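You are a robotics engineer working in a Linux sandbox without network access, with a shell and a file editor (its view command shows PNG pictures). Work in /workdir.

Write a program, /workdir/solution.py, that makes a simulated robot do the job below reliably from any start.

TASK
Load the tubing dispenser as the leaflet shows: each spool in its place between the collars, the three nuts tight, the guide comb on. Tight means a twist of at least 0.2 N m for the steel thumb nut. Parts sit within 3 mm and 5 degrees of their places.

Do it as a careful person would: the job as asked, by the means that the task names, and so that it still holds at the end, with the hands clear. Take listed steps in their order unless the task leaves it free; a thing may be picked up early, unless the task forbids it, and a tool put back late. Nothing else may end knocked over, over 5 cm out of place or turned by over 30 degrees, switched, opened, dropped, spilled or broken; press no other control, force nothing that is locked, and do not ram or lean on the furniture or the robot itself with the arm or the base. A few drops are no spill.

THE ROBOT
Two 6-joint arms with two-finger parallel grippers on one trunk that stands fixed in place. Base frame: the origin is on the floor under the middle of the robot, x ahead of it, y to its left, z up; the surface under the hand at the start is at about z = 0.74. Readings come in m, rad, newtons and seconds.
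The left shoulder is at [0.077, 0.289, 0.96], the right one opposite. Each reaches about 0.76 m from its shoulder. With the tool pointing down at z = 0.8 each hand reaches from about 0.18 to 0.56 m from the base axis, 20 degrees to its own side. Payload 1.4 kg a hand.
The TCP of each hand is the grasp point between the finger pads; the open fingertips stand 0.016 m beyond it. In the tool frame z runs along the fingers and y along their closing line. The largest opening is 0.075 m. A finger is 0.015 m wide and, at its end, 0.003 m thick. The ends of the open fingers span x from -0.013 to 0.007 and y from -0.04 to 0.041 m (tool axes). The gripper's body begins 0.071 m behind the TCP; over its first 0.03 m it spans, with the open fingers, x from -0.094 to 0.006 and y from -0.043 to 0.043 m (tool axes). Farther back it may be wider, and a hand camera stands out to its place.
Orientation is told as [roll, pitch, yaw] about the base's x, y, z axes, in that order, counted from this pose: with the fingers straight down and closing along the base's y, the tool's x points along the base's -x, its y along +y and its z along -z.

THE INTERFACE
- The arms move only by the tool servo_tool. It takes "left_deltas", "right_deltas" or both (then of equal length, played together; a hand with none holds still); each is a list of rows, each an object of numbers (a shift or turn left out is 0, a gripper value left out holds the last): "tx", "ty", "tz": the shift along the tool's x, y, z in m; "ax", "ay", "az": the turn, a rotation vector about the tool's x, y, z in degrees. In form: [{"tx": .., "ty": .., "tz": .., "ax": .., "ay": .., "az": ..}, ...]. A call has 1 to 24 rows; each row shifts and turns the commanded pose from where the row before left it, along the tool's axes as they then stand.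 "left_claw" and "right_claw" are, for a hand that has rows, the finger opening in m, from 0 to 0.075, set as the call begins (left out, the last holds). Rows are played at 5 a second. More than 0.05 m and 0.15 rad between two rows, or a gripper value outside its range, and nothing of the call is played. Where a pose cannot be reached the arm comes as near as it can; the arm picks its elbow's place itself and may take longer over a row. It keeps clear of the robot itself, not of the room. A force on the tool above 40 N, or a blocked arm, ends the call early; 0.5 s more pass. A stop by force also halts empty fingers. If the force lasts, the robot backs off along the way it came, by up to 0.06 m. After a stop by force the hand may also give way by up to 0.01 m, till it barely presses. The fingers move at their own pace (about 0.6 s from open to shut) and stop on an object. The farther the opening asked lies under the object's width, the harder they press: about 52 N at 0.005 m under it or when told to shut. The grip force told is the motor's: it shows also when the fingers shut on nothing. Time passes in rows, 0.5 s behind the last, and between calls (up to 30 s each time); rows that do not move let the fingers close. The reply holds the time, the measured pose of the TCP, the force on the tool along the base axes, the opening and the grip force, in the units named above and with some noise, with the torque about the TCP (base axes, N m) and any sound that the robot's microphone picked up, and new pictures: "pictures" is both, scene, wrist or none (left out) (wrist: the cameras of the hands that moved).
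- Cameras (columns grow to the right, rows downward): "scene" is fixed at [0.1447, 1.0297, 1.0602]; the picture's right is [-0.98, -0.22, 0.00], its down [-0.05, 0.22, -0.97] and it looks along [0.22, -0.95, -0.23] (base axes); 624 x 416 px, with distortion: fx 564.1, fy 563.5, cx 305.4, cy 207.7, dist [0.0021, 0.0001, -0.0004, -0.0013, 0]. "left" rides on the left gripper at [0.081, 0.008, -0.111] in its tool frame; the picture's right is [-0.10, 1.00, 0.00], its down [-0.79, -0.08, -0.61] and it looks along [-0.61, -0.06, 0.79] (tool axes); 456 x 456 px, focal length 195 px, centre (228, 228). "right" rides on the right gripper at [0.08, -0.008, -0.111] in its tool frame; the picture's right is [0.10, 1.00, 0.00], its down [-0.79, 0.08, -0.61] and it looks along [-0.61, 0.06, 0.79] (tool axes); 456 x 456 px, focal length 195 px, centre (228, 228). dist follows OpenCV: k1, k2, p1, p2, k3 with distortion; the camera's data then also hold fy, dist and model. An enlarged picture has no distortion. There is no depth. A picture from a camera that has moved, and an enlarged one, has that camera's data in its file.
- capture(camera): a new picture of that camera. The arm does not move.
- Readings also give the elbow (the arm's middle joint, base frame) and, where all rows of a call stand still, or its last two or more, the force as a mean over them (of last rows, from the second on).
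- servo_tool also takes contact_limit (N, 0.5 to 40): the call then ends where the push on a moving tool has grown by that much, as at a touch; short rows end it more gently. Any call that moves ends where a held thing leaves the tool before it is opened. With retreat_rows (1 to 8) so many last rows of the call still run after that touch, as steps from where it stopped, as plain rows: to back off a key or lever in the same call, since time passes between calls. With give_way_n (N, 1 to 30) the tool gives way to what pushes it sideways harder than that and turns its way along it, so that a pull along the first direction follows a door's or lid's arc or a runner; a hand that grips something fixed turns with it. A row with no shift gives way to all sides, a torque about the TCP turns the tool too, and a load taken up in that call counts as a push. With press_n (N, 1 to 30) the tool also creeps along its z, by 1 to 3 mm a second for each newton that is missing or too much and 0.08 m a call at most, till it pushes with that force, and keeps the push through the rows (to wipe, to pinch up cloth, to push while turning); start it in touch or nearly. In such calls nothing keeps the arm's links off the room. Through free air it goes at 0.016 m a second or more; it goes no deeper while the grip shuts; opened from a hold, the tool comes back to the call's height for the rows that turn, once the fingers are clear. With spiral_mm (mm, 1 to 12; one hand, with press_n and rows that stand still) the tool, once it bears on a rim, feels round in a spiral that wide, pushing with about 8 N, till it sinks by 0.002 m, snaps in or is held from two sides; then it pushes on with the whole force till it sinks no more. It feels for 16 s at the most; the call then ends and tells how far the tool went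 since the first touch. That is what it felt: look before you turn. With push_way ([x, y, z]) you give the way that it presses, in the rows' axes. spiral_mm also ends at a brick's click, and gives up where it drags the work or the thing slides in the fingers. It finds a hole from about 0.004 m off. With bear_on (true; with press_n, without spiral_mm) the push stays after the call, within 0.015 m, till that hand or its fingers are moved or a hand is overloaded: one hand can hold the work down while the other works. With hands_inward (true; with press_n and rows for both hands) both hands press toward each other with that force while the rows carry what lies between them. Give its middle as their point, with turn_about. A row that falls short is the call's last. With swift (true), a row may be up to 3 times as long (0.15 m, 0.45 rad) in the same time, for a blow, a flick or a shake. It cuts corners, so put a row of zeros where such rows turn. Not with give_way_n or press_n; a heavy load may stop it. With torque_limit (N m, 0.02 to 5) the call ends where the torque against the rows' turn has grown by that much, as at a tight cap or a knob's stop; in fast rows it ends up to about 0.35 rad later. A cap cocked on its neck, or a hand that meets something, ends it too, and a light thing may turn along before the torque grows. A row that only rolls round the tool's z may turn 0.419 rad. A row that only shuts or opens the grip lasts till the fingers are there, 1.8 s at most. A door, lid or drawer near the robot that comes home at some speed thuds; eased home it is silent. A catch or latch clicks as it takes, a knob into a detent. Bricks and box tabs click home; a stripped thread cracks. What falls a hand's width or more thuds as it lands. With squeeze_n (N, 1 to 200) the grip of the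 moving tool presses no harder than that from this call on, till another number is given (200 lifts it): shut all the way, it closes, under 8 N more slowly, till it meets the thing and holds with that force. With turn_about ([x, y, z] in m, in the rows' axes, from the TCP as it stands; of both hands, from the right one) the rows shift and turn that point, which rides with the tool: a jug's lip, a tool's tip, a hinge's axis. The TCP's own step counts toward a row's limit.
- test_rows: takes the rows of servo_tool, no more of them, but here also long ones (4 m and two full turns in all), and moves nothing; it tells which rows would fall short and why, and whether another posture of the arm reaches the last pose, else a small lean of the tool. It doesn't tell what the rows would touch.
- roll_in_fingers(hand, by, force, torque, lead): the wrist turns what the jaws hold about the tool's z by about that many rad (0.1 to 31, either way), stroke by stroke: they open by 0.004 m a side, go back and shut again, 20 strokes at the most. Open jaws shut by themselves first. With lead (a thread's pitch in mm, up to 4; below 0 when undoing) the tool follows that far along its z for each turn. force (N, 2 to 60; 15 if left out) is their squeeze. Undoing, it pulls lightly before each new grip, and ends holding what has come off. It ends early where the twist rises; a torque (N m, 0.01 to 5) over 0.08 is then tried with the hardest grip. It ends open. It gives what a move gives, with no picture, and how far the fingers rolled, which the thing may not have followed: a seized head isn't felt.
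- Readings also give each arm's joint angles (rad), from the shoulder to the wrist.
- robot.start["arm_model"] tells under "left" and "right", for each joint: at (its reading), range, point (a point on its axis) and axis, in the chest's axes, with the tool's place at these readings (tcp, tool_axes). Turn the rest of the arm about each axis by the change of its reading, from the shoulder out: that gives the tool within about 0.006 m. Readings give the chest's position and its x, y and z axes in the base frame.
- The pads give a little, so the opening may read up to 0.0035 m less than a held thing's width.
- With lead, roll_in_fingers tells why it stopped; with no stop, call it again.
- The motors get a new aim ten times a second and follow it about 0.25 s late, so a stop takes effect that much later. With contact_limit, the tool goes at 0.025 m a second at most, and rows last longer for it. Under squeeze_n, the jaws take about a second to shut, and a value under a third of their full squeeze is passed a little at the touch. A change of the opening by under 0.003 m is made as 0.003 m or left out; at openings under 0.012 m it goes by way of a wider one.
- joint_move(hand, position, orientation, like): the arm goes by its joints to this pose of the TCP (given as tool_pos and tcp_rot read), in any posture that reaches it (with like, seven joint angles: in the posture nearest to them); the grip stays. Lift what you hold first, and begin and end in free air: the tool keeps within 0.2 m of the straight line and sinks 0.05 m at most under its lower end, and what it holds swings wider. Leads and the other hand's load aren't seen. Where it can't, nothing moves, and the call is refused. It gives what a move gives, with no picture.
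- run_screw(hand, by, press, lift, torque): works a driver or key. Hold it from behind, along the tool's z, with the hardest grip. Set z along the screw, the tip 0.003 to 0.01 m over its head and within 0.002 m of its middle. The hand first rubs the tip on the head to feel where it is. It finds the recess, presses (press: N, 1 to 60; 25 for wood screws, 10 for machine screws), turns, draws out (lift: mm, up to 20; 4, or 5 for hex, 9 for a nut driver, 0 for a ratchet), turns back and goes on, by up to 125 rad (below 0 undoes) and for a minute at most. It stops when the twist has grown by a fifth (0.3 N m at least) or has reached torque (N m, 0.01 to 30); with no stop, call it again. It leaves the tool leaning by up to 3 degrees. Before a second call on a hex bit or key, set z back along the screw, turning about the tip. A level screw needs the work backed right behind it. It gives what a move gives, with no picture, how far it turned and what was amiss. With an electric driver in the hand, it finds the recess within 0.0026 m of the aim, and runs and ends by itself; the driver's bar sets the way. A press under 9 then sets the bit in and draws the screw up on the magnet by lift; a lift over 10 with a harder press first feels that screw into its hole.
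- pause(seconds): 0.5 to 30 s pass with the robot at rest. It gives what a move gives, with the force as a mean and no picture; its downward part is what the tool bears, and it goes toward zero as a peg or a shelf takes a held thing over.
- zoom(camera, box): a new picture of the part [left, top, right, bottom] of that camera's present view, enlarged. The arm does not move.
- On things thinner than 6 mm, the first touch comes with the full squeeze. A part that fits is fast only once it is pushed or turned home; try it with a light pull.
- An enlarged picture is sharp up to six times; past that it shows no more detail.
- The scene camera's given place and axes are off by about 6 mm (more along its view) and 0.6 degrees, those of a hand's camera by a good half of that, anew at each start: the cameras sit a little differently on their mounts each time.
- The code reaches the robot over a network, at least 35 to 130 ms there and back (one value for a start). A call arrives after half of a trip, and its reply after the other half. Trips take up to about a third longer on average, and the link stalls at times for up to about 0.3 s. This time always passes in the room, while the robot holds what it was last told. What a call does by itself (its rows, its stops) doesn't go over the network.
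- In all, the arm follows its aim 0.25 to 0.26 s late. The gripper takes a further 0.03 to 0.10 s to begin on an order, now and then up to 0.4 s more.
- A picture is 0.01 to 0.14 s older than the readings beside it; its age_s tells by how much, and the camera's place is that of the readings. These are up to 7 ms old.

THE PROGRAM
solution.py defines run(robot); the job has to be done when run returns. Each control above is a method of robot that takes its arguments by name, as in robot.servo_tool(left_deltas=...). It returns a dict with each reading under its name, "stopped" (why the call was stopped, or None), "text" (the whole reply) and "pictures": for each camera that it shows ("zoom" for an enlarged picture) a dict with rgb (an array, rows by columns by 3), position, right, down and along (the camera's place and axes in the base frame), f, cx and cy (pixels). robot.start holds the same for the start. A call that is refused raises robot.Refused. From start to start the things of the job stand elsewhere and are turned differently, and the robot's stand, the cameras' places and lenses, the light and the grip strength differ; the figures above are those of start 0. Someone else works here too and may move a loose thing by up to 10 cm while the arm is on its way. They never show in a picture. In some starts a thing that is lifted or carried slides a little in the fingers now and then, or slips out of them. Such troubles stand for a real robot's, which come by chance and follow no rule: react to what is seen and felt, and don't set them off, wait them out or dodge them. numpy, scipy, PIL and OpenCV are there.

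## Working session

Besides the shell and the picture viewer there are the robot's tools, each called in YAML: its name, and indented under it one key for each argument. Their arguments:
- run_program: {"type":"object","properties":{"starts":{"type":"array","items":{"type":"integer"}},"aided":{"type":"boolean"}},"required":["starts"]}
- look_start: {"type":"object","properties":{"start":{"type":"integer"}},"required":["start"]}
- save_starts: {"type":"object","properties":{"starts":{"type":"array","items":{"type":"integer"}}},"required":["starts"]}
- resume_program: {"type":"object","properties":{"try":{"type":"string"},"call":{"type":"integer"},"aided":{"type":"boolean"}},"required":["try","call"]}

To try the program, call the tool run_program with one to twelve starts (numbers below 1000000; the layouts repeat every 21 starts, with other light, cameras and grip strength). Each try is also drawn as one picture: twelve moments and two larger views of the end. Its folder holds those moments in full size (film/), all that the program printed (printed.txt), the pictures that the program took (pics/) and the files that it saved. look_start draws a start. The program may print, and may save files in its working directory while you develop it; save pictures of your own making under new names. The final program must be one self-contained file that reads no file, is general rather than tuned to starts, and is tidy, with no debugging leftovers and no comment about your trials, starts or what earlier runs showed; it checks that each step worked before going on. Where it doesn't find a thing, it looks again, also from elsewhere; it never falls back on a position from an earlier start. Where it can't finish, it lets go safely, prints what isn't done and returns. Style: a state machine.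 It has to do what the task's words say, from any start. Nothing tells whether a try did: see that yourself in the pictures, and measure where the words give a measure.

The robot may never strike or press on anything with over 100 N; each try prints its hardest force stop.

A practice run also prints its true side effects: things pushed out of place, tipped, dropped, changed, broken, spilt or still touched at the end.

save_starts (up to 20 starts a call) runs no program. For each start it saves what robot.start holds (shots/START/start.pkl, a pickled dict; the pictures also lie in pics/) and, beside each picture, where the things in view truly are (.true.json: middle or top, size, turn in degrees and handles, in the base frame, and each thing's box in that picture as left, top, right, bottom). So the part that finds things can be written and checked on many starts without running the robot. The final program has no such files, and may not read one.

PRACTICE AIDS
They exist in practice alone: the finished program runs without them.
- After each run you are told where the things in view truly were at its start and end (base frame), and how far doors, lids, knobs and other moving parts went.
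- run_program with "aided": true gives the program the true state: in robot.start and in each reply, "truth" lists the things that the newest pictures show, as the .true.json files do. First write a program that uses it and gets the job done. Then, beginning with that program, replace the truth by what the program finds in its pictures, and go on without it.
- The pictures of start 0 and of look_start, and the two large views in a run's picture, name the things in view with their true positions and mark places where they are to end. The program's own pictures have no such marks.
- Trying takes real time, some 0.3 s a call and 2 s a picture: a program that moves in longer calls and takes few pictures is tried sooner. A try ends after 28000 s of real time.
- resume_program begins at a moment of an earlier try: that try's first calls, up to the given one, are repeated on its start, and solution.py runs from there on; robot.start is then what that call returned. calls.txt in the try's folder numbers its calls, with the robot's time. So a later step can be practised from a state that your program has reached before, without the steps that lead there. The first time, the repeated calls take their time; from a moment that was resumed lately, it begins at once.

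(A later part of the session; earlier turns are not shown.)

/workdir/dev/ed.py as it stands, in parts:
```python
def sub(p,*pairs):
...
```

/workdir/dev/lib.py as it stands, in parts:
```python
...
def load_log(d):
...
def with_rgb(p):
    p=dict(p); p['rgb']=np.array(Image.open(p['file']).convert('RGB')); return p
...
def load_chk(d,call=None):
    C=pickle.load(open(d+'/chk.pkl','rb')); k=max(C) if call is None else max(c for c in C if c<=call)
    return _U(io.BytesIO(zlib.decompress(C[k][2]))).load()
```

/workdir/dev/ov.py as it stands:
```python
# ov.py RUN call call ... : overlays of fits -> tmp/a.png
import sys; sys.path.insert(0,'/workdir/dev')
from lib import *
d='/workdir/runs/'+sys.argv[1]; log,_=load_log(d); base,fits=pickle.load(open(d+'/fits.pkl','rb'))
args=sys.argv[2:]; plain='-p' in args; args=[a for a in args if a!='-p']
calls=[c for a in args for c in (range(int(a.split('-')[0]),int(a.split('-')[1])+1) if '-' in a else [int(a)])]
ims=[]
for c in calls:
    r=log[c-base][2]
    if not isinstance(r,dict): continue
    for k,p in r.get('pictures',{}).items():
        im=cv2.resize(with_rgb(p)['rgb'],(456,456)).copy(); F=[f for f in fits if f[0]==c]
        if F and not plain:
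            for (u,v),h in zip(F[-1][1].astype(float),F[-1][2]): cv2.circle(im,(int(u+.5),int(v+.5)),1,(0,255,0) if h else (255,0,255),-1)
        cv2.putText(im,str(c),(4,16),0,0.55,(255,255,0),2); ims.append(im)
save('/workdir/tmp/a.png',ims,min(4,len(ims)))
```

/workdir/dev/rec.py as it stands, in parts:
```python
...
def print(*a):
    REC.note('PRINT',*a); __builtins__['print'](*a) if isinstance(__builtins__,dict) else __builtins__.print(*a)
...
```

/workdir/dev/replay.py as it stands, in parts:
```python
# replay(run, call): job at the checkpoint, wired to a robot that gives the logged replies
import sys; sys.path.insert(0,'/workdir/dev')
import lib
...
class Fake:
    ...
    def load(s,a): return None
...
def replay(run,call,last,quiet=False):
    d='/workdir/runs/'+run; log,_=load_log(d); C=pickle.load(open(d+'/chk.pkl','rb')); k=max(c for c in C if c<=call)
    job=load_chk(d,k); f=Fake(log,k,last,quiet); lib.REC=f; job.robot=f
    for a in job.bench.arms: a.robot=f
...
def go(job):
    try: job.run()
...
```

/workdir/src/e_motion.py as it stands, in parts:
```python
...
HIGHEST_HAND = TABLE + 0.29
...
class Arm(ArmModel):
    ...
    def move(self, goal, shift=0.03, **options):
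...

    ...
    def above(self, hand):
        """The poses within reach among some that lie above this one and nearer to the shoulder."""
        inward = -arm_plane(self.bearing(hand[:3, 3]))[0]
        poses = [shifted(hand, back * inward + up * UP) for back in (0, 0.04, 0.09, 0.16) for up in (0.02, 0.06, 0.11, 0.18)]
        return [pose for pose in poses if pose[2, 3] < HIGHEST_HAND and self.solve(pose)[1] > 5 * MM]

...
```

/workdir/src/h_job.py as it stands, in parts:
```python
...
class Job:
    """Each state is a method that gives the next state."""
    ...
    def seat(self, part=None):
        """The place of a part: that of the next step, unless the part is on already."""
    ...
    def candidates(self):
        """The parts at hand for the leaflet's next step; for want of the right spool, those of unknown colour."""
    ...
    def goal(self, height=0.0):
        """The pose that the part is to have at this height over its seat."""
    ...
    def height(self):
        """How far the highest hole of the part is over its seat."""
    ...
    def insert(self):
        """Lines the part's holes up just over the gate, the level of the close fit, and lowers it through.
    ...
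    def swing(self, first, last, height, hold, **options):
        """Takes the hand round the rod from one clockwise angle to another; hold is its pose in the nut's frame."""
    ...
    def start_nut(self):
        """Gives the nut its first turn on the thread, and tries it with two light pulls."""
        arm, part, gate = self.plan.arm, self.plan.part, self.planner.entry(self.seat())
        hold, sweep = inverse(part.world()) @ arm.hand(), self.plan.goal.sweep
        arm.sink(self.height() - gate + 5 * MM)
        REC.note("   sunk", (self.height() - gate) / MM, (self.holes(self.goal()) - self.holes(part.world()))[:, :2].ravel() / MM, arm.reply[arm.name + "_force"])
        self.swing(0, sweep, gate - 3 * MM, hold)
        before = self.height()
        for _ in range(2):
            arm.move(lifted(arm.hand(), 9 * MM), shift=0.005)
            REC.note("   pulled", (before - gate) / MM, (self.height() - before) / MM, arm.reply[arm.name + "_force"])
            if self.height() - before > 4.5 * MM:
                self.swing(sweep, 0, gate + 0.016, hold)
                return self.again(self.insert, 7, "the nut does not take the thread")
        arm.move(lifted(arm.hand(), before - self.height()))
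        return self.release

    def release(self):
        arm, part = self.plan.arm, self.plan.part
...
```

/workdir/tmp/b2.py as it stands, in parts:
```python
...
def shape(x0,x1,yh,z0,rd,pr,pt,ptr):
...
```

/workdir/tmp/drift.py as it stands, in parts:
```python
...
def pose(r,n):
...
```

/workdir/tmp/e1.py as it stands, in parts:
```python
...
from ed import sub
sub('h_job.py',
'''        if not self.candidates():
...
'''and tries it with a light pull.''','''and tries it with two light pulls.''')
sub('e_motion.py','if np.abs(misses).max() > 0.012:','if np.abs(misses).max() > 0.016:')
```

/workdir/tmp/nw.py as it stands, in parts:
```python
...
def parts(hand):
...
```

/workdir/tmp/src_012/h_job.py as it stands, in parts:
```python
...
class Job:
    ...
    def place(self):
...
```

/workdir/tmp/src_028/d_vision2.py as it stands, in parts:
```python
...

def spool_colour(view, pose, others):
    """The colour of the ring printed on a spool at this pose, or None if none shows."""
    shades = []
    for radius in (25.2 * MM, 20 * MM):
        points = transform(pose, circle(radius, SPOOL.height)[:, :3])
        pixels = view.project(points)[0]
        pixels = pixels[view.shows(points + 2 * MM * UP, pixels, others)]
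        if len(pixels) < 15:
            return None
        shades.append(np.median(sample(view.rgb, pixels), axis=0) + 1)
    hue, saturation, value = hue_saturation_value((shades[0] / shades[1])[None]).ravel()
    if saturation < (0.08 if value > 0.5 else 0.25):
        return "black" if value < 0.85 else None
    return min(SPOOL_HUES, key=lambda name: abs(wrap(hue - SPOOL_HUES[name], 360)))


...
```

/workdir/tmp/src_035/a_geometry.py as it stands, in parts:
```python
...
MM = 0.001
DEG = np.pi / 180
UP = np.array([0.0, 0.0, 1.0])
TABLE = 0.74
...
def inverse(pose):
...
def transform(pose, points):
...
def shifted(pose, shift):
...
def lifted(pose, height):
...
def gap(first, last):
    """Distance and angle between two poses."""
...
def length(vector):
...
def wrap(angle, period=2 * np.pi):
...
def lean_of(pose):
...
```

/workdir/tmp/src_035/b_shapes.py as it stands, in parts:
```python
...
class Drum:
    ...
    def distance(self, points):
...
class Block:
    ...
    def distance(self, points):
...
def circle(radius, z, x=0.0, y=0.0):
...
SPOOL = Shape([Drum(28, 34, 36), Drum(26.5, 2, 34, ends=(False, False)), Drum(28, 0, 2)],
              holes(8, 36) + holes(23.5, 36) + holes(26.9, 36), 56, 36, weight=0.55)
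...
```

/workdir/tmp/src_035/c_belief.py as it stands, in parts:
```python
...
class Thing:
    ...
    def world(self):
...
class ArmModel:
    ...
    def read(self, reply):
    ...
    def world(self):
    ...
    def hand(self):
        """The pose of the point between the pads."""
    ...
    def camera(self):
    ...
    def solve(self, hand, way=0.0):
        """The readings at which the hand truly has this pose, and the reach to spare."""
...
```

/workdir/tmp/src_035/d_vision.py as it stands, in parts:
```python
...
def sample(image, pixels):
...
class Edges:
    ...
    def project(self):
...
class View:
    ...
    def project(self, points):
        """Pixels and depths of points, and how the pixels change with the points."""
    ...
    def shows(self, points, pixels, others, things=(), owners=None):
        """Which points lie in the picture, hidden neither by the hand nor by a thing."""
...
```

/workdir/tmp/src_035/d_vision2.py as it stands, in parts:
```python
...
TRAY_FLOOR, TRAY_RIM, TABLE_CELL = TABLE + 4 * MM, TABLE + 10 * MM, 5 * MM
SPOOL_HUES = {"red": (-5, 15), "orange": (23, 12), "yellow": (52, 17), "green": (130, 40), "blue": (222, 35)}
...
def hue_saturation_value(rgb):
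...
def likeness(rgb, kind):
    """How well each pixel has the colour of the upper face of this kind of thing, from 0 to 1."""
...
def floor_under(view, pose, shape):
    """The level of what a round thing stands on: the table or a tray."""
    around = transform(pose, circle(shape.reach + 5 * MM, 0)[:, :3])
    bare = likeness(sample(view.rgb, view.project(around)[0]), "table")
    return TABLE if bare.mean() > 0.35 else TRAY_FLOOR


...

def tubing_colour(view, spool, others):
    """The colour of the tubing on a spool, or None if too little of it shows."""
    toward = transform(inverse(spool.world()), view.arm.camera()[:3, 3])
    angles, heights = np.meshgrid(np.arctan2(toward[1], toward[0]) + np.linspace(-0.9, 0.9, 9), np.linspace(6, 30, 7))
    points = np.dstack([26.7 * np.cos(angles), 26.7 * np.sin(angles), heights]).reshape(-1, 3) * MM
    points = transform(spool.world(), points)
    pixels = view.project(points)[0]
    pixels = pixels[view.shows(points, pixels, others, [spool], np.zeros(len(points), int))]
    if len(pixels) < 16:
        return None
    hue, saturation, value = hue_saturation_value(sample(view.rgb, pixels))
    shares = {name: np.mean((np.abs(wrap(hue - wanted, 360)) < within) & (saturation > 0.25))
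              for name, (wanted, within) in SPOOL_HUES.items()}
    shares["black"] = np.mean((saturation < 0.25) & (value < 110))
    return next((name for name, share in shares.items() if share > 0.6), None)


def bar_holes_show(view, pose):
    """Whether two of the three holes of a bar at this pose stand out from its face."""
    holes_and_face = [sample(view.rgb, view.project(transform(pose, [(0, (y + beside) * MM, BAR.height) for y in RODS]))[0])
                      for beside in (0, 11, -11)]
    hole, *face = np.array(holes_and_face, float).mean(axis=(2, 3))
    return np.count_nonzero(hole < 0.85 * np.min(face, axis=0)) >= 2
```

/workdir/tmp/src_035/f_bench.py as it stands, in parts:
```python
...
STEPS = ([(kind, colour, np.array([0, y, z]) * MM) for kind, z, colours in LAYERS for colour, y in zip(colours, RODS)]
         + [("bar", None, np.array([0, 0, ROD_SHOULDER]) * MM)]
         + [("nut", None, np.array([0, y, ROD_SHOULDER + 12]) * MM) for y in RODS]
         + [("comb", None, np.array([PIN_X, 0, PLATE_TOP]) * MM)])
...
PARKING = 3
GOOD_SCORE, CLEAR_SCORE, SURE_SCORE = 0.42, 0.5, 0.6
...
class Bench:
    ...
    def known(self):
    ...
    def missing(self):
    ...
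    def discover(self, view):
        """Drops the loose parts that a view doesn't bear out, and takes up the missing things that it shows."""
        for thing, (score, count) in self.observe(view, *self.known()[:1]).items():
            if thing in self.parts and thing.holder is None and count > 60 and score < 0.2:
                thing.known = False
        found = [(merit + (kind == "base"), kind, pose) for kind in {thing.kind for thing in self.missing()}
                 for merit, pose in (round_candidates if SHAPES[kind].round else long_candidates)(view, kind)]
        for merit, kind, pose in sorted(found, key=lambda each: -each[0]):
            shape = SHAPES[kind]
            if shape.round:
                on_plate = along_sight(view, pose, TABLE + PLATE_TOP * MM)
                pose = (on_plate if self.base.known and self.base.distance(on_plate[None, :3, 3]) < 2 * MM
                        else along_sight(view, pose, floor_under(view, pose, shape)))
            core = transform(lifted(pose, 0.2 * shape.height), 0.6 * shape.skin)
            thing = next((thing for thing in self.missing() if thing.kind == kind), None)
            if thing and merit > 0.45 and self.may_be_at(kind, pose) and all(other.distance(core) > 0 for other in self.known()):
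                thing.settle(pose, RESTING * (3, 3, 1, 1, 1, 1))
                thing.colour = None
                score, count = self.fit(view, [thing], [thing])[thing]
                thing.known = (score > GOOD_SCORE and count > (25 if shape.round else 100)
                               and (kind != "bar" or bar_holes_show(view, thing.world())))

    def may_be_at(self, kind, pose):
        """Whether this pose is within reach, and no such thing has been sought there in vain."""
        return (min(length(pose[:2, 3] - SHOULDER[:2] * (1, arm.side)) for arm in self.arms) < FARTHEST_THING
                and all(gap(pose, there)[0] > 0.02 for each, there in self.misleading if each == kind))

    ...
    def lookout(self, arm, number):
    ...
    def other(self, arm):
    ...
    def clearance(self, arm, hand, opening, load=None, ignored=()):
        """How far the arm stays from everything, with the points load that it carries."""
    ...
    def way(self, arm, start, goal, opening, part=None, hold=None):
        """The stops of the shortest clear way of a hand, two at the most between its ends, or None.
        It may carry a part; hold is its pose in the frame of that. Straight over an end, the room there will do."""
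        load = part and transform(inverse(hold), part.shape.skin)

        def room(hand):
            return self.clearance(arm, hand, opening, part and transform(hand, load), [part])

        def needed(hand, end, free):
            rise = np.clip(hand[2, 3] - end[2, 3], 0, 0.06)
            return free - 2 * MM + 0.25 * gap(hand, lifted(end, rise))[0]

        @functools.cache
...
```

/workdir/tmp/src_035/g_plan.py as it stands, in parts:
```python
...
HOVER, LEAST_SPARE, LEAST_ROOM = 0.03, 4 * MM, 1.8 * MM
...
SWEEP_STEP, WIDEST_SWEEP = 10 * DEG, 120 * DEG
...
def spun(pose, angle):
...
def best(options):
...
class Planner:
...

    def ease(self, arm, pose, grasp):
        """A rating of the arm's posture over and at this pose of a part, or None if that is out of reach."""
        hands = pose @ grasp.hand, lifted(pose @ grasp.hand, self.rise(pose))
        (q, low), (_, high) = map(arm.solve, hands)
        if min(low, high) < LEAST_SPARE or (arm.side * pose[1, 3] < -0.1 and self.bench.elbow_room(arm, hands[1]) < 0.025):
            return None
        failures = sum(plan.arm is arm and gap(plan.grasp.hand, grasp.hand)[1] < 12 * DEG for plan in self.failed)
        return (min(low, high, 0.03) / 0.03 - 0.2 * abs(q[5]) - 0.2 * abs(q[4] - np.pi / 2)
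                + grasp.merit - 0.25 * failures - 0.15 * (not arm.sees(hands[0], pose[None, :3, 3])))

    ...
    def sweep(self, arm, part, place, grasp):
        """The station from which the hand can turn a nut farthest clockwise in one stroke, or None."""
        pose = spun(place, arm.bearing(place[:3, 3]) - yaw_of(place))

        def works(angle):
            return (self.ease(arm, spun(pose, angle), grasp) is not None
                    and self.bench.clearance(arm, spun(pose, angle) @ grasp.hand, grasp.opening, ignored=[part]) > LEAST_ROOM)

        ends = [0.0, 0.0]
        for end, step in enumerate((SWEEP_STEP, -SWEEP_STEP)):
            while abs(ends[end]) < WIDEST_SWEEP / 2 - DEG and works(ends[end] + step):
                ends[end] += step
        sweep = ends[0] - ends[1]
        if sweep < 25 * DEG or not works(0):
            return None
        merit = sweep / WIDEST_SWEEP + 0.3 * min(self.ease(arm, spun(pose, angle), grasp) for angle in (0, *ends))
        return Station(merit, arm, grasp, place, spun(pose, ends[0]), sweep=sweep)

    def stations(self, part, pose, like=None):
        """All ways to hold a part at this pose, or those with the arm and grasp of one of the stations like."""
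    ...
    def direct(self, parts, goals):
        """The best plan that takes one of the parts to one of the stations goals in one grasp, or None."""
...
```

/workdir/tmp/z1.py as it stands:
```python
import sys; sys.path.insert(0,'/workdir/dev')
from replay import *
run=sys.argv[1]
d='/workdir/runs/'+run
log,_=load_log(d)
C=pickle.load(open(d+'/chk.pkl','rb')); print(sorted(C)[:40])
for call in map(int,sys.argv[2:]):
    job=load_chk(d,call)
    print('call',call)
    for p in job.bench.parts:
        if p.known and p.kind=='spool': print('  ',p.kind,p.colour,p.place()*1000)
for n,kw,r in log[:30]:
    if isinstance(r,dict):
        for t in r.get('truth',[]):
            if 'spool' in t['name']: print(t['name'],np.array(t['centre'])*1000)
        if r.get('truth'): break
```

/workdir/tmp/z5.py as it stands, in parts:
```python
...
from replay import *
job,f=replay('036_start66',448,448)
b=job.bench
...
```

```bash
cd /workdir; python dev/ov.py 036_start64 89 92 95 97 101 103 119 ; cp tmp/a.png tmp/b.png; python dev/ov.py 036_start69 80 82 90 93; python - <<'E'
import cv2,numpy as np
a=cv2.imread('/workdir/tmp/b.png'); b=cv2.imread('/workdir/tmp/a.png'); cv2.imwrite('/workdir/tmp/a.png',np.vstack([a,b]))
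E
python tmp/z1.py 036_start64 87 97; python tmp/z1.py 036_start69 76 90
```

```text
[30, 39, 48, 57, 66, 76, 85, 89, 92, 97, 140, 143, 152, 161, 170, 179, 188, 197, 206, 215, 225, 234, 243, 252, 264, 273, 282, 291, 300, 309, 319, 328, 337, 348, 357, 366, 375, 402, 411, 415]
call 87
   spool red [350.   309.33 743.97]
   spool yellow [510.52 382.3  743.98]
   spool black [393.67 425.15 743.85]
   spool orange [432.26 350.08 740.41]
   spool blue [474.12 461.6  743.89]
   spool None [314.51 388.94 744.  ]
call 97
   spool red [349.86 309.3  744.13]
   spool yellow [510.33 382.34 743.86]
   spool None [377.25 400.35 743.96]
   spool orange [432.07 350.11 740.42]
   spool blue [473.89 461.85 743.83]
   spool green [313.78 389.12 744.07]
black tubing spool [392. 416. 762.]
red tubing spool [347. 300. 762.]
blue tubing spool [472. 451. 762.]
yellow tubing spool [508. 371. 762.]
green tubing spool [311. 381. 762.]
orange tubing spool [427. 335. 762.]
[17, 26, 37, 47, 58, 67, 76, 82, 90, 99, 108, 117, 126, 135, 144, 153, 162, 172, 185, 194, 205, 217, 226, 235, 246, 255, 264, 273, 284, 294, 303, 312, 321, 331, 342, 360, 377, 387, 395, 403]
call 76
   spool yellow [540.13 368.81 744.01]
   spool orange [453.47 383.74 744.02]
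   spool None [543.89 374.62 740.07]
   spool red [368.14 400.48 743.95]
   spool blue [556.02 454.63 743.96]
   spool green [382.55 484.99 744.01]
call 90
   spool yellow [540.43 368.95 744.04]
   spool orange [453.92 384.11 744.  ]
   spool black [469.81 470.55 743.96]
   spool red [368.32 400.79 743.95]
   spool blue [556.07 455.06 743.94]
   spool green [382.77 485.39 744.01]
black tubing spool [492. 474. 762.]
red tubing spool [389. 404. 762.]
blue tubing spool [579. 458. 762.]
yellow tubing spool [562. 371. 762.]
green tubing spool [406. 491. 762.]
orange tubing spool [476. 388. 762.]
```

View /workdir/tmp/a.png

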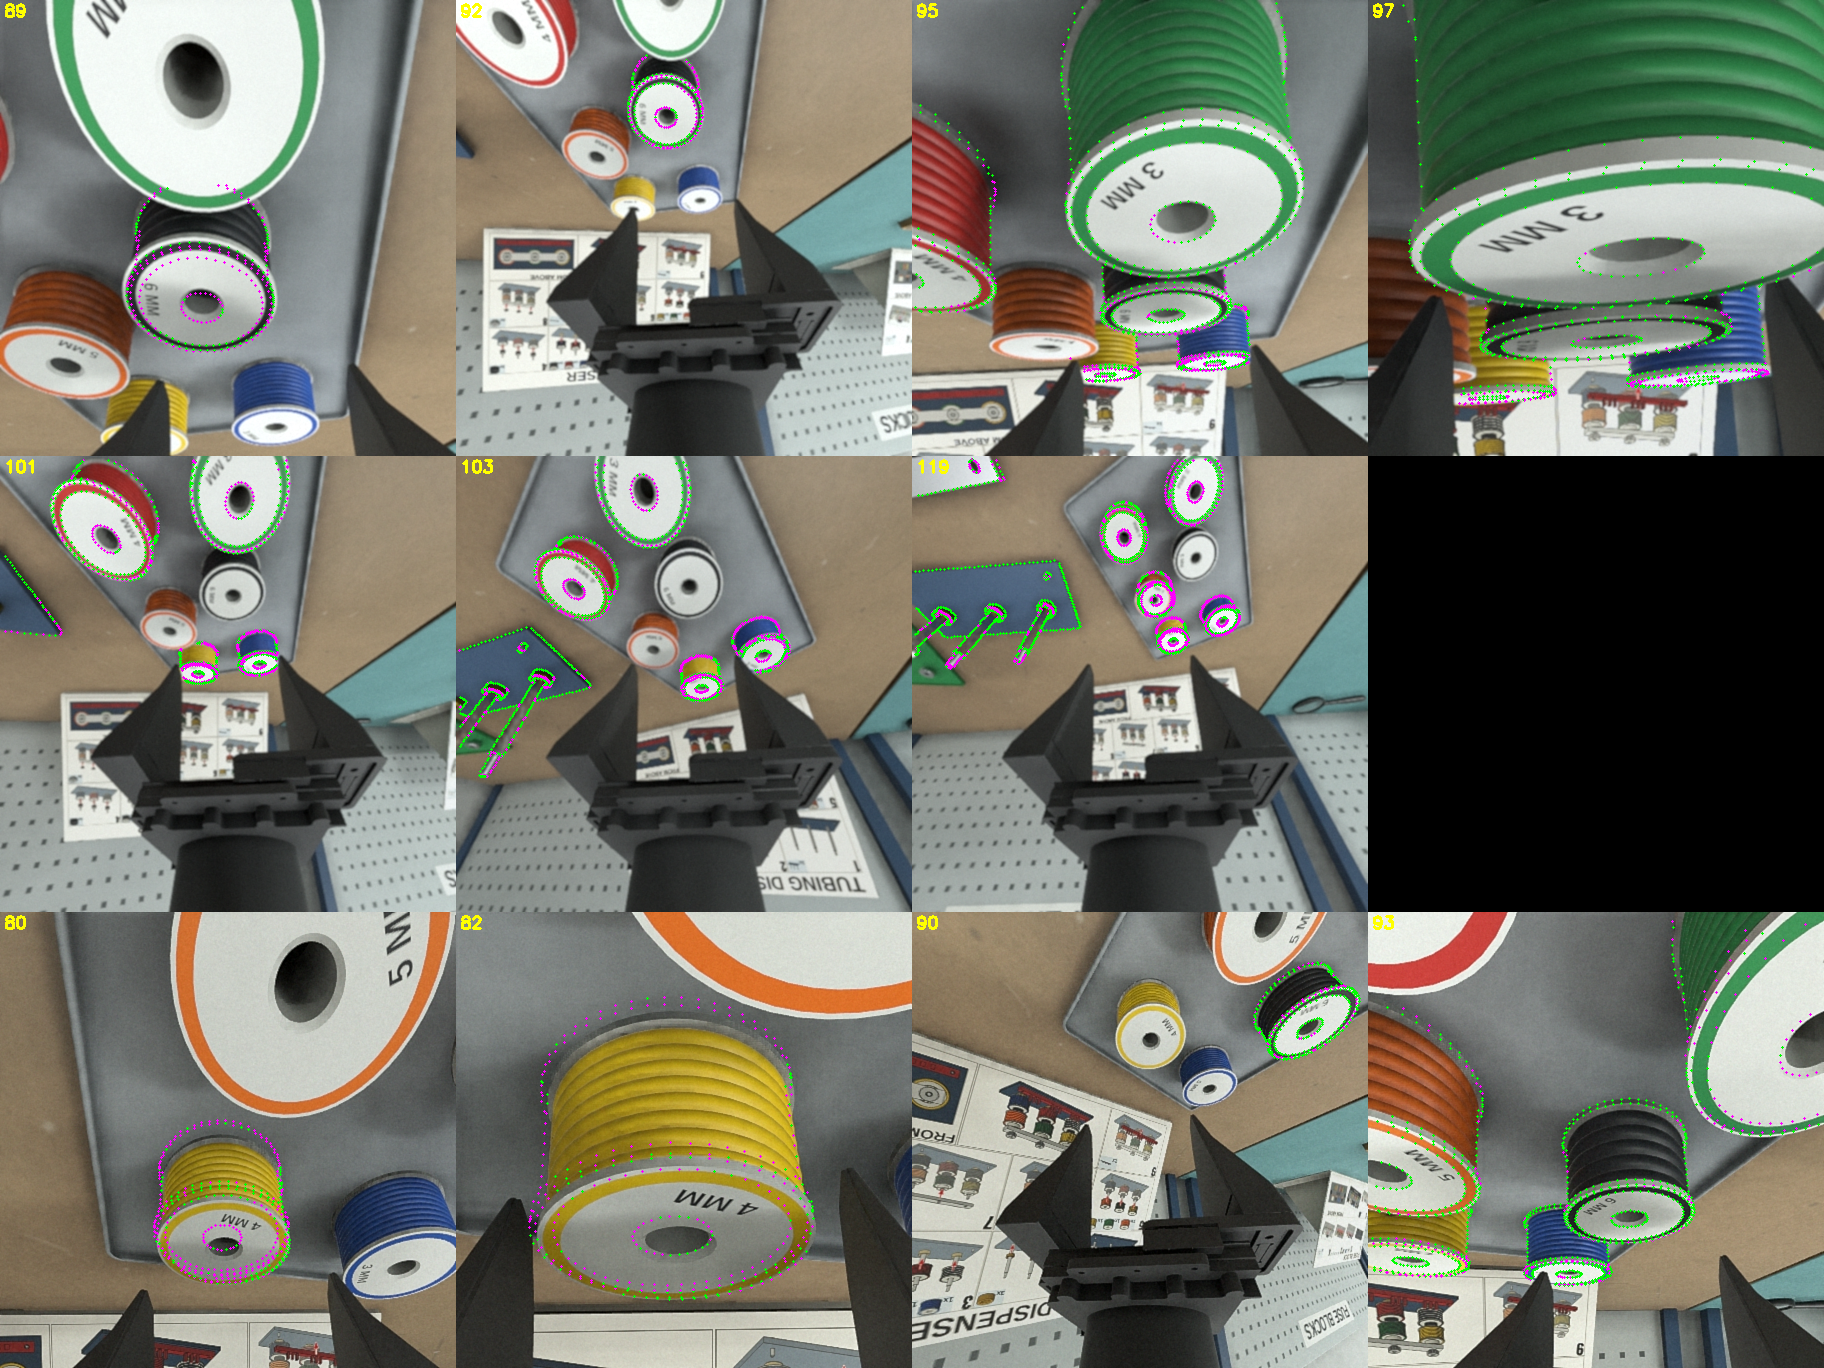

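```bash
cd /workdir; for r in 69 75; do echo == $r; n=$(grep -n "no clear way" runs/036_start$r/notes.txt | head -1 | cut -d: -f1); sed -n "$((n-8)),$((n+6))p" runs/036_start$r/notes.txt | cut -c1-130; done; cat > tmp/z6.py <<'E'
import sys; sys.path.insert(0,'/workdir/dev')
from replay import *
for run,call in (('036_start69',int(sys.argv[1])),('036_start75',int(sys.argv[2]))):
    job,f=replay(run,call,call)
    b=job.bench
    for arm in b.arms:
        h=arm.hand(); print(arm.name,h[:3,3]*1000,'tilt',180-lean_of(h)/DEG,'q',arm.q/DEG,'spare',arm.solve(h)[1],'open',arm.opening,'clear',b.clearance(arm,h,arm.opening))
    print(job.state.__name__,job.plan.arm.name, job.plan.part.kind)
E
```

```text
== 69
[433]    pulled -0.90 0.27 [-1.3, -2.4, -2.8]
[434] == release 17
[436] == check 17
[437]    fit nut 0.85/62 | base 0.00/4
[437]    confirm nut [84.9]
[437] == choose 18
[437]    way (0, 29, 1) 0.02
[437] == approach 18 nut right tilt 40 merit 1.09 seat  lean 0 0.00
[438] PRINT Step 19: there is no clear way to the nut.
[438] == recover 18
[440] == search 18
[440] == choose 18
[440] PRINT Step 19: no nut is to be found.
[440] == recover 18
[442] == search 18
== 75
[400]    pulled -2.09 1.05 [-1.5, -3.8, -3.2]
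[401] == release 16
[403] == check 16
[404]    fit nut 0.88/63 | base 0.25/4
[404]    confirm nut [88.]
[404] == choose 17
[404]    way (0, 30, 1) 0.02
[404] == approach 17 nut right tilt 45 merit 1.07 seat  lean 0 0.00
[405] PRINT Step 18: there is no clear way to the nut.
[405] == recover 17
[407] == search 17
[407]    way (0, 3, 1) 0.02
[409]    fit  | 
[409]    fit nut 0.89/61 | 
[409] == choose 17
```

```bash
cd /workdir; cat > tmp/e2.py <<'E'
import sys; sys.path.insert(0,'/workdir/dev')
from ed import sub
sub('f_bench.py',
'''        It may carry a part; hold is its pose in the frame of that. Straight over an end, the room there will do."""''',
'''        It may carry a part; hold is its pose in the frame of that. Straight over an end, or behind it along
        the fingers, the room there will do."""''',
'''            rise = np.clip(hand[2, 3] - end[2, 3], 0, 0.06)
            return free - 2 * MM + 0.25 * gap(hand, lifted(end, rise))[0]
''','''            offset = hand[:3, 3] - end[:3, 3]
            return free - 2 * MM + 0.25 * min(length(offset - np.clip(offset @ out, 0, 0.06) * out) for out in (UP, -end[:3, 2]))
''',
'''                thing.known = (score > GOOD_SCORE and count > (25 if shape.round else 100)
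                               and (kind != "bar" or bar_holes_show(view, thing.world())))
''','''                thing.known = (score > GOOD_SCORE and count > (25 if shape.round else 100) and self.is_free(thing, thing.world())
                               and (kind != "bar" or bar_holes_show(view, thing.world())))
''',
'''            core = transform(lifted(pose, 0.2 * shape.height), 0.6 * shape.skin)
''','',
'''self.may_be_at(kind, pose) and all(other.distance(core) > 0 for other in self.known()):''','''self.may_be_at(kind, pose) and self.is_free(thing, pose):''',
'''    def may_be_at(self, kind, pose):
''','''    def is_free(self, thing, pose):
        """Whether no other thing takes up the core of one at this pose."""
        core = transform(lifted(pose, 0.2 * thing.shape.height), 0.6 * thing.shape.skin)
        return all(other.distance(core) > 0 for other in self.known() if other is not thing)

    def may_be_at(self, kind, pose):
''')
sub('e_motion.py',
'''        """The poses within reach among some that lie above this one and nearer to the shoulder."""''',
'''        """The poses within reach among some that lie above this one and nearer to the shoulder, or behind it."""''',
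'''        return [pose for pose in poses if pose[2, 3] < HIGHEST_HAND''','''        poses.append(shifted(hand, -0.04 * hand[:3, 2]))
        return [pose for pose in poses if pose[2, 3] < HIGHEST_HAND''')
sub('d_vision2.py',
'''    """The level of what a round thing stands on: the table or a tray."""
    around = transform(pose, circle(shape.reach + 5 * MM, 0)[:, :3])
    bare = likeness(sample(view.rgb, view.project(around)[0]), "table")
    return TABLE if bare.mean() > 0.35 else TRAY_FLOOR
''','''    """The level of what a round thing stands on, the table or a tray, as it shows in front of the thing."""
    around = circle(shape.reach + 5 * MM, 0)[:, :3]
    in_front = transform(pose, around[around @ transform(inverse(pose), view.arm.camera()[:3, 3]) > 0])
    bare = likeness(sample(view.rgb, view.project(in_front)[0]), "table")
    return TABLE if bare.mean() > 0.5 else TRAY_FLOOR
''',
('def tubing_colour(','def bar_holes_show('),
'''def spool_colour(view, spool, others):
    """The colour of the tubing on a spool, else that of the ring on its flange; None if too little of them shows."""
    toward = transform(inverse(spool.world()), view.arm.camera()[:3, 3])
    angles, heights = np.meshgrid(np.arctan2(toward[1], toward[0]) + np.linspace(-0.9, 0.9, 9), np.linspace(6, 30, 7))
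    tubing = np.dstack([26.7 * np.cos(angles), 26.7 * np.sin(angles), heights]).reshape(-1, 3) * MM
    for points in (transform(spool.world(), each) for each in (tubing, circle(25.2 * MM, SPOOL.height)[:, :3])):
        pixels = view.project(points)[0]
        pixels = pixels[view.shows(points, pixels, others, [spool], np.zeros(len(points), int))]
        if len(pixels) >= 16:
            hue, saturation, value = hue_saturation_value(sample(view.rgb, pixels))
            shares = {name: np.mean((np.abs(wrap(hue - wanted, 360)) < within) & (saturation > 0.25))
                      for name, (wanted, within) in SPOOL_HUES.items()}
            shares["black"] = np.mean((saturation < 0.25) & (value < 110))
            if max(shares.values()) > 0.6:
                return max(shares, key=shares.get)
    return None


''')
sub('f_bench.py','tubing_colour(','spool_colour(')
E
cat dev/ed.py; python tmp/e2.py; grep -n "def bar_holes_show" src/d_vision2.py
cat > tmp/z6.py <<'E'
import sys; sys.path.insert(0,'/workdir/dev')
from replay import *
for run,call in (('036_start69',437),('036_start75',404),('036_start66',448)):
    job,f=replay(run,call,call)
    b=job.bench; arm=b.arms[0]; h=arm.hand()
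    print(arm.name,h[:3,3]*1000,'tilt',180-lean_of(h)/DEG,'q',arm.q/DEG,'spare',arm.solve(h)[1],'open',arm.opening,'clear',b.clearance(arm,h,arm.opening))
    for op in (arm.opening,0.046):
        w=b.way(arm,h,b.lookout(arm,PARKING),op); print(w and [(s[:3,3]*1000).round() for s in w])
E
python tmp/z6.py
```

```text
def sub(p,*pairs):
    p='/workdir/src/'+p; s=open(p).read()
    for a,b in zip(pairs[::2],pairs[1::2]):
        if isinstance(a,tuple):
            i=s.index(a[0]); j=s.index(a[1],i) if a[1] else len(s); s=s[:i]+b+s[j:]
        else:
            assert s.count(a)==1,(a,s.count(a)); s=s.replace(a,b)
    open(p,'w').write(s)
145:def bar_holes_show(view, pose):
right [459.77 107.84 901.03] tilt 47.37517224962042 q [ 52.88  69.71  19.42  65.04 130.8   43.61] spare 0.0007569069812167761 open 0.0451 clear 0.0011709623934666232
None
None
right [465.06 141.16 897.32] tilt 46.325378995879646 q [ 53.92  71.6   17.48  57.72 124.11  34.09] spare 0.00025179541280073714 open 0.0452 clear 0.0015328004564652102
[404]    way (0, 10, 1) 0.018
[array([465., 141., 897.]), array([436., 140., 925.]), array([ 284., -312.,  979.])]
[404]    way (0, 10, 1) 0.018
[array([465., 141., 897.]), array([436., 140., 925.]), array([ 284., -312.,  979.])]
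right [427.99  71.55 899.17] tilt 33.91812789571435 q [ 53.31  67.34  18.26  83.93 124.78  64.51] spare 0.00037421927482339523 open 0.0446 clear 0.0010361115155792834
None
None
```

```bash
cd /workdir; cat > tmp/z7.py <<'E'
import sys; sys.path.insert(0,'/workdir/dev')
from replay import *
import lib
lib.REC=Fake(None,0,0,True)
for run in sys.argv[1:]:
    d='/workdir/runs/'+run; C=pickle.load(open(d+'/chk.pkl','rb')); out=[]
    for n in (16,17,18):
        ks=[c for c in C if C[c][0]=='choose' and C[c][1]==n]
        if not ks: continue
        job=load_chk(d,ks[0])
        if not job.candidates(): continue
        goals=job.planner.stations(job.candidates()[0],job.seat()); p=job.planner.direct(job.candidates(),goals)
        g=best(goals)
        out.append('%s %3.0f m%.2f / %s %3.0f'%(p.arm.name[0] if p else '-',p.goal.sweep/DEG if p else 0,p.merit if p else 0,g.arm.name[0] if g else '-',g.sweep/DEG if g else 0))
    print(run,(job.bench.base.place()[:2]*100).round(),' | '.join(out),flush=True)
E
R="036_start66 036_start79 036_start63 036_start68 036_start72 036_start75 036_start77 036_start82 035_start52 035_start53 035_start55 035_start46"
time python tmp/z7.py $R
cat > tmp/e3.py <<'E'
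import sys; sys.path.insert(0,'/workdir/dev')
from ed import sub
sub('g_plan.py',
'''    def ease(self, arm, pose, grasp):''','''    def ease(self, arm, pose, grasp, spare=LEAST_SPARE):''',
'''if min(low, high) < LEAST_SPARE or (arm.side''','''if min(low, high) < spare or (arm.side''',
'''            return (self.ease(arm, spun(pose, angle), grasp) is not None
''','''            return (self.ease(arm, spun(pose, angle), grasp, max(abs(angle) / SWEEP_STEP * 3 * MM, LEAST_SPARE)) is not None
''',
'''        """The station from which the hand can turn a nut farthest clockwise in one stroke, or None."""''',
'''        """The station from which the hand can turn a nut farthest clockwise in one stroke, or None.
        The wider the stroke, the more reach it must leave to spare."""''')
sub('h_job.py',
'''        arm.move(lifted(arm.hand(), before - self.height()))
        return self.release
''','''        arm.move(lifted(arm.hand(), before - self.height()))
        self.swing(sweep, sweep / 2, before, hold, wait=3, opening=self.plan.grasp.opening)
        return self.release
''')
E
python tmp/e3.py; python tmp/z7.py $R
```

```text
Traceback (most recent call last):
  File "/workdir/tmp/z7.py", line 15, in <module>
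    print(run,(job.bench.base.place()[:2]*100).round(),' | '.join(out),flush=True)
               ^^^
NameError: name 'job' is not defined. Did you mean: 'Job'?

real	0m0.289s
user	0m0.258s
sys	0m0.071s
Traceback (most recent call last):
  File "/workdir/tmp/z7.py", line 15, in <module>
    print(run,(job.bench.base.place()[:2]*100).round(),' | '.join(out),flush=True)
               ^^^
NameError: name 'job' is not defined. Did you mean: 'Job'?
```

```bash
cd /workdir; sed -i "s/C\[c\]\[0\]=='choose'/C[c][0] in ('choose','approach')/; s/        g=best(goals)/        g=best(goals); old=job.plan/; s/out.append('%s %3.0f m%.2f/out.append('(was %s %3.0f) '%(old.arm.name[0],old.goal.sweep\/DEG)+'%s %3.0f m%.2f/" tmp/z7.py
R="036_start66 036_start79 036_start63 036_start68 036_start72 036_start75 036_start77 036_start82 035_start52 035_start53 035_start55 035_start46"
time python tmp/z7.py $R
```

```text
036_start66 [44. 16.] (was l 120) l 120 m1.06 / l 120 | (was r  90) r  80 m0.96 / l 120 | (was r 120) r 100 m1.12 / l 120
036_start79 [59.  2.] (was r  30) -   0 m0.00 / l 120 | (was r  80) r  80 m0.92 / l 100 | (was r 100) r 100 m1.06 / r 120
036_start63 [39.  8.] (was l 120) l 120 m1.09 / l 120 | (was r 120) r 120 m1.22 / l 120 | (was r 120) r 120 m1.22 / l 120
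036_start68 [53.  1.] (was r  70) r  60 m0.78 / l 120 | (was r 100) r 100 m1.04 / l 120 | (was r 120) r 100 m1.13 / r 120
036_start72 [53. 13.] (was l   0) -   0 m0.00 / l 120 | (was r  70) r  60 m0.77 / l 120 | (was r 100) r 100 m1.04 / l 120
036_start75 [48.  6.] (was r  80) r  60 m0.79 / l 120 | (was r 100) r 100 m1.07 / l 120 | (was r 120) r 120 m1.17 / r 120
036_start77 [53.  7.] (was r  40) r  40 m0.52 / l 120 | (was r 100) r  80 m1.01 / l 120 | (was r 120) r 100 m1.10 / r 120
036_start82 [49. 16.] (was l 120) l 120 m1.01 / l 120 | (was r  60) r  60 m0.74 / l 120 | (was r 100) r 100 m1.05 / l 120
035_start52 [43.  3.] (was r 120) r 100 m1.09 / l 120 | (was r 120) r 120 m1.23 / l 120 | (was r 120) r 120 m1.23 / r 120
035_start53 [54.  0.] (was r  60) r  60 m0.74 / l 120 | (was r 100) r  80 m1.03 / l 120 | (was r 120) r 100 m1.12 / r 120
035_start55 [50.  7.] (was r  80) r  80 m0.85 / l 120 | (was r 100) r 100 m1.08 / l 120 | (was r 120) r 100 m1.19 / r 120
035_start46 [43. -0.] (was r 120) r 100 m1.07 / l 120 | (was r 120) r 120 m1.21 / l 120 | (was r 120) r 120 m1.22 / r 120
real	1m33.870s
user	1m32.709s
sys	0m0.244s
```

```bash
cd /workdir; cat > tmp/z4.py <<'E'
import sys; sys.path.insert(0,'/workdir/dev')
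from replay import *
import lib, collections, inspect
src=open('/workdir/src/d_vision2.py').read(); i=src.index('def spool_colour'); j=src.index('def bar_holes')
exec(src[i:j].replace('def spool_colour','def ring_colour').replace('(tubing, circle(25.2 * MM, SPOOL.height)[:, :3])','(circle(25.2 * MM, SPOOL.height)[:, :3],)'),lib.__dict__)
_t=lib.spool_colour; _f=lib.floor_under
for run in sys.argv[1:]:
    d='/workdir/runs/'+run
    C=pickle.load(open(d+'/chk.pkl','rb'))
    last=max(c for c in C if C[c][1]<=6)
    fin=load_chk(d); want={fin.bench.parts.index(p):STEPS[i][1] for i,p in enumerate(fin.placed)}
    out=[]
    ks=sorted(c for c in C if c<=last)
    for a,b in zip(ks,ks[1:]):
        job,f=replay(run,a,b,True)
        def t(view,spool,others):
            r=_t(view,spool,others)
            where='hand' if spool.holder in job.bench.arms else 'base' if spool.holder else 'near' if job.plan and job.plan.part is spool else 'far'
            out.append((where,want.get(job.bench.parts.index(spool)),r,f.k)); out.append(('ring '+where,out[-1][1],lib.ring_colour(view,spool,others),f.k)); return r
        lib.spool_colour=t
        try: go(job)
        except Exception as e: pass
    print(run,sorted(collections.Counter((w,'none' if r is None else 'ok' if r==c else 'WRONG') for w,c,r,k in out).items()))
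    print('   ',[(w,c,r,k) for w,c,r,k in out if r is not None and r!=c],[(w,c,k) for w,c,r,k in out if r is None and w in('near','hand')],flush=True)
E
(timeout 550 python tmp/z4.py 036_start64 036_start63 036_start66 036_start68 036_start72 > tmp/z4a.txt 2>&1 &) ; timeout 550 python tmp/z4.py 036_start69 036_start75 036_start77 036_start79 036_start80 036_start81 > tmp/z4b.txt 2>&1; cat tmp/z4a.txt tmp/z4b.txt | grep -v "^Step" | sed "s/[(),']//g"
```

```text
036_start64 [base none 1 base ok 7 far none 4 far ok 48 hand ok 9 near ok 10 ring base none 2 ring base ok 6 ring far none 26 ring far ok 26 ring hand ok 9 ring near ok 10]
    [] []
036_start63 [base none 2 base ok 5 far none 4 far ok 11 hand ok 9 near ok 6 ring base none 2 ring base ok 5 ring far none 7 ring far ok 8 ring hand ok 9 ring near ok 6]
    [] []
036_start66 [base ok 7 far none 2 far ok 12 hand ok 9 near ok 7 ring base ok 7 ring far none 11 ring far ok 3 ring hand none 1 ring hand ok 8 ring near ok 7]
    [] []
036_start68 [base none 3 base ok 4 far none 4 far ok 22 hand ok 9 near ok 6 ring base none 3 ring base ok 4 ring far none 17 ring far ok 9 ring hand none 4 ring hand ok 5 ring near none 1 ring near ok 5]
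    [] []
036_start72 [base none 1 base ok 7 far none 5 far ok 17 hand ok 9 near ok 6 ring base none 2 ring base ok 6 ring far none 12 ring far ok 10 ring hand none 1 ring hand ok 8 ring near ok 6]
    [] []
036_start69 [base none 1 base ok 6 far none 8 far ok 28 hand ok 9 near WRONG 1 near ok 7 ring base none 1 ring base ok 6 ring far none 17 ring far ok 19 ring hand ok 9 ring near WRONG 1 ring near ok 7]
    [near black yellow 80 ring near black yellow 80] []
036_start75 [base none 1 base ok 6 far none 3 far ok 19 hand ok 8 near ok 6 ring base none 1 ring base ok 6 ring far none 8 ring far ok 14 ring hand ok 8 ring near ok 6]
    [] []
036_start77 [base none 2 base ok 6 far none 1 far ok 18 hand ok 9 near ok 6 ring base none 3 ring base ok 5 ring far none 9 ring far ok 10 ring hand none 1 ring hand ok 8 ring near ok 6]
    [] []
036_start79 [base none 1 base ok 5 far none 7 far ok 13 hand ok 21 near ok 8 ring base none 2 ring base ok 4 ring far none 17 ring far ok 3 ring hand WRONG 2 ring hand none 14 ring hand ok 5 ring near none 1 ring near ok 7]
    [ring hand blue black 141 ring hand blue black 177] []
036_start80 [base none 3 base ok 4 far none 3 far ok 19 hand ok 9 near ok 6 ring base none 3 ring base ok 4 ring far none 13 ring far ok 9 ring hand none 1 ring hand ok 8 ring near ok 6]
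    [] []
036_start81 [base none 1 base ok 4 far none 5 far ok 20 hand ok 9 near ok 6 ring base none 1 ring base ok 4 ring far none 17 ring far ok 8 ring hand WRONG 1 ring hand none 3 ring hand ok 5 ring near none 1 ring near ok 5]
    [ring hand blue black 122] []
```

```bash
cd /workdir; cat > tmp/z8.py <<'E'
import sys; sys.path.insert(0,'/workdir/dev')
from replay import *
import lib
for run in sys.argv[1:]:
    d='/workdir/runs/'+run; log,_=load_log(d); C=pickle.load(open(d+'/chk.pkl','rb')); k=min(C)
    f=Fake(log,0,k,True); lib.REC=f
    st=dict(log[0][2]); st['pictures']={n:with_rgb(dict(p,file=p['file'])) for n,p in st['pictures'].items() if p.get('file')}
    f.start=st
    job=Job(f)
    try:
        while job.state!=job.choose: job.state=job.state()
    except (Done,AssertionError) as e: pass
    old=load_chk(d,k)
    low=lambda j:[p.kind for p in j.bench.parts if p.known and p.shape.round and p.place()[2]<TABLE+2*MM]
    print(run,'calls',k,f.k,'old low',low(old),'new low',low(job),'missing',[p.kind for p in job.bench.missing()],[p.colour for p in job.bench.parts if p.kind=='spool'],flush=True)
E
(timeout 550 python tmp/z8.py 036_start64 036_start63 036_start66 036_start68 036_start72 035_start45 035_start47 035_start46 > tmp/z4a.txt 2>&1 &) ; timeout 550 python tmp/z8.py 036_start69 036_start75 036_start77 036_start79 036_start80 036_start81 036_start82 035_start50 035_start52 > tmp/z4b.txt 2>&1; cat tmp/z4a.txt tmp/z4b.txt | sed "s/[(),']//g"
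```

```text
036_start64 calls 30 30 old low [spool] new low [] missing [] [red yellow black orange blue None]
036_start63 calls 17 17 old low [] new low [] missing [] [orange blue yellow red green black]
036_start66 calls 17 17 old low [spool spool spool spool] new low [spool spool] missing [spool] [orange blue black yellow red None]
036_start68 calls 17 17 old low [] new low [] missing [] [red green orange black yellow blue]
036_start72 calls 17 17 old low [] new low [] missing [] [red orange black yellow green blue]
035_start45 calls 32 32 old low [spool spool] new low [spool spool] missing [] [orange orange yellow blue red green]
036_start69 calls 17 17 old low [spool] new low [] missing [] [yellow orange red blue green black]
036_start75 calls 17 17 old low [] new low [] missing [] [red orange green black yellow blue]
036_start77 calls 17 17 old low [] new low [] missing [] [red green orange black yellow blue]
036_start79 calls 17 17 old low [] new low [] missing [] [green red yellow orange black blue]
036_start80 calls 17 17 old low [] new low [] missing [] [orange blue black green yellow red]
036_start81 calls 17 17 old low [] new low [] missing [] [green yellow orange red blue black]
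036_start82 calls 17 17 old low [spool] new low [spool] missing [] [orange red green black yellow blue]
035_start50 calls 17 17 old low [] new low [] missing [] [orange blue red black green yellow]
035_start52 calls 17 17 old low [] new low [] missing [] [blue yellow orange red None black]
```

```bash
cd /workdir; cat > tmp/z9.py <<'E'
import sys; sys.path.insert(0,'/workdir/dev')
from replay import *
import lib
_f=lib.floor_under
def fu(view,pose,shape):
    around = circle(shape.reach + 5 * MM, 0)[:, :3]
    eye=transform(inverse(pose), view.arm.camera()[:3, 3])
    in_front = transform(pose, around[around @ eye > 0])
    bare = likeness(sample(view.rgb, view.project(in_front)[0]), "table")
    if bare.mean()>0.4 and shape is SPOOL: print('   ',lib.REC.k,'share %.2f dist %.2f'%(bare.mean(),length(eye)),(pose[:2,3]*1000).round())
    return _f(view,pose,shape)
lib.floor_under=fu
for run in sys.argv[1:]:
    d='/workdir/runs/'+run; log,_=load_log(d); C=pickle.load(open(d+'/chk.pkl','rb')); k=min(C)
    f=Fake(log,0,k,True); lib.REC=f
    st=dict(log[0][2]); st['pictures']={n:with_rgb(dict(p,file=p['file'])) for n,p in st['pictures'].items() if p.get('file')}
    f.start=st
    job=Job(f)
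    try:
        while job.state!=job.choose: job.state=job.state()
    except (Done,AssertionError) as e: pass
    print(run,[(p.place()*1000).round() for p in job.bench.parts if p.known and p.shape.round and p.place()[2]<TABLE+2*MM])
E
python tmp/z9.py 036_start66 035_start45 036_start82 | cut -c1-200; python dev/ov.py 036_start66 3 5 15 17 -p
```

```text
    3 share 0.65 dist 0.65 [409. 370.]
    3 share 0.42 dist 0.67 [493. 359.]
    3 share 0.65 dist 0.58 [355. 297.]
    3 share 1.00 dist 0.40 [338.  41.]
    3 share 0.71 dist 0.49 [333. 175.]
    5 share 1.00 dist 0.62 [726. 219.]
    5 share 0.71 dist 0.55 [363. 315.]
    5 share 0.99 dist 0.35 [341.  44.]
    5 share 0.71 dist 0.44 [338. 187.]
    7 share 1.00 dist 0.67 [718. 176.]
    9 share 1.00 dist 0.51 [330.  31.]
    11 share 0.68 dist 0.48 [505. 386.]
    11 share 0.46 dist 0.71 [816. 427.]
    11 share 0.74 dist 0.59 [729. 297.]
    11 share 0.82 dist 0.61 [731. 339.]
    11 share 0.78 dist 0.34 [338.  74.]
    11 share 0.43 dist 0.69 [833. 316.]
    13 share 0.82 dist 0.52 [725. 299.]
    15 share 0.72 dist 0.32 [509. 386.]
    15 share 0.52 dist 0.36 [525. 472.]
    15 share 0.86 dist 0.45 [721. 300.]
    15 share 0.62 dist 0.46 [658. 554.]
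    15 share 0.55 dist 0.57 [859. 239.]
    17 share 0.60 dist 0.38 [335. 419.]
    17 share 0.58 dist 0.41 [350. 505.]
    17 share 0.64 dist 0.45 [435. 487.]
    17 share 0.75 dist 0.46 [509. 386.]
    17 share 0.69 dist 0.41 [420. 404.]
    17 share 1.00 dist 0.37 [331. 235.]
    17 share 0.97 dist 0.43 [333.  89.]
036_start66 [array([424., 408., 740.]), array([336., 422., 740.])]
    3 share 0.70 dist 0.64 [410. 364.]
    3 share 0.64 dist 0.66 [493. 352.]
    3 share 0.63 dist 0.64 [329. 375.]
    3 share 0.74 dist 0.48 [335. 171.]
    3 share 1.00 dist 0.40 [338.  35.]
    5 share 0.87 dist 0.70 [434. 479.]
    5 share 1.00 dist 0.62 [729. 220.]
    5 share 0.76 dist 0.44 [343. 186.]
    7 share 1.00 dist 0.67 [721. 181.]
    9 share 1.00 dist 0.51 [334.  32.]
    11 share 0.67 dist 0.70 [818. 422.]
    11 share 0.64 dist 0.61 [734. 332.]
    11 share 0.82 dist 0.59 [731. 295.]
    11 share 0.72 dist 0.34 [340.  74.]
    13 share 0.84 dist 0.53 [730. 297.]
    15 share 0.73 dist 0.46 [728. 301.]
    15 share 0.71 dist 0.55 [810. 509.]
    15 share 0.77 dist 0.47 [663. 554.]
    15 share 0.71 dist 0.57 [856. 237.]
    15 share 0.73 dist 0.52 [798. 244.]
    15 share 0.49 dist 0.52 [803. 369.]
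    17 share 0.77 dist 0.60 [525. -50.]
    17 share 0.70 dist 0.44 [335.  89.]
    17 share 1.00 dist 0.38 [333. 236.]
    19 share 1.00 dist 0.39 [338.  52.]
    21 share 1.00 dist 0.76 [730. 204.]
    23 share 0.68 dist 0.70 [720. 361.]
    23 share 1.00 dist 0.59 [723. 207.]
    23 share 1.00 dist 0.56 [689. 195.]
    28 share 0.86 dist 0.36 [339.  71.]
    28 share 0.71 dist 0.38 [338. 216.]
    30 share 0.62 dist 0.56 [735. 355.]
    30 share 0.76 dist 0.56 [735. 264.]
    30 share 0.73 dist 0.56 [734. 300.]
    30 share 0.66 dist 0.56 [738. 397.]
035_start45 [array([428., 408., 740.]), array([443., 494., 740.])]
    3 share 1.00 dist 0.64 [493. 339.]
    3 share 0.71 dist 0.64 [423. 361.]
    5 share 0.57 dist 0.76 [501. 532.]
    5 share 1.00 dist 0.61 [501. 352.]
    5 share 0.78 dist 0.61 [426. 372.]
    7 share 1.00 dist 0.72 [818. 167.]
    7 share 1.00 dist 0.69 [776. 170.]
    9 share 0.85 dist 0.91 [689. 360.]
    11 share 0.87 dist 0.48 [553. 366.]
    11 share 1.00 dist 0.58 [695. 387.]
    11 share 1.00 dist 0.57 [694. 367.]
    15 share 0.46 dist 0.51 [750. 524.]
    15 share 0.90 dist 0.51 [714. 585.]
036_start82 [array([505., 543., 740.])]
```

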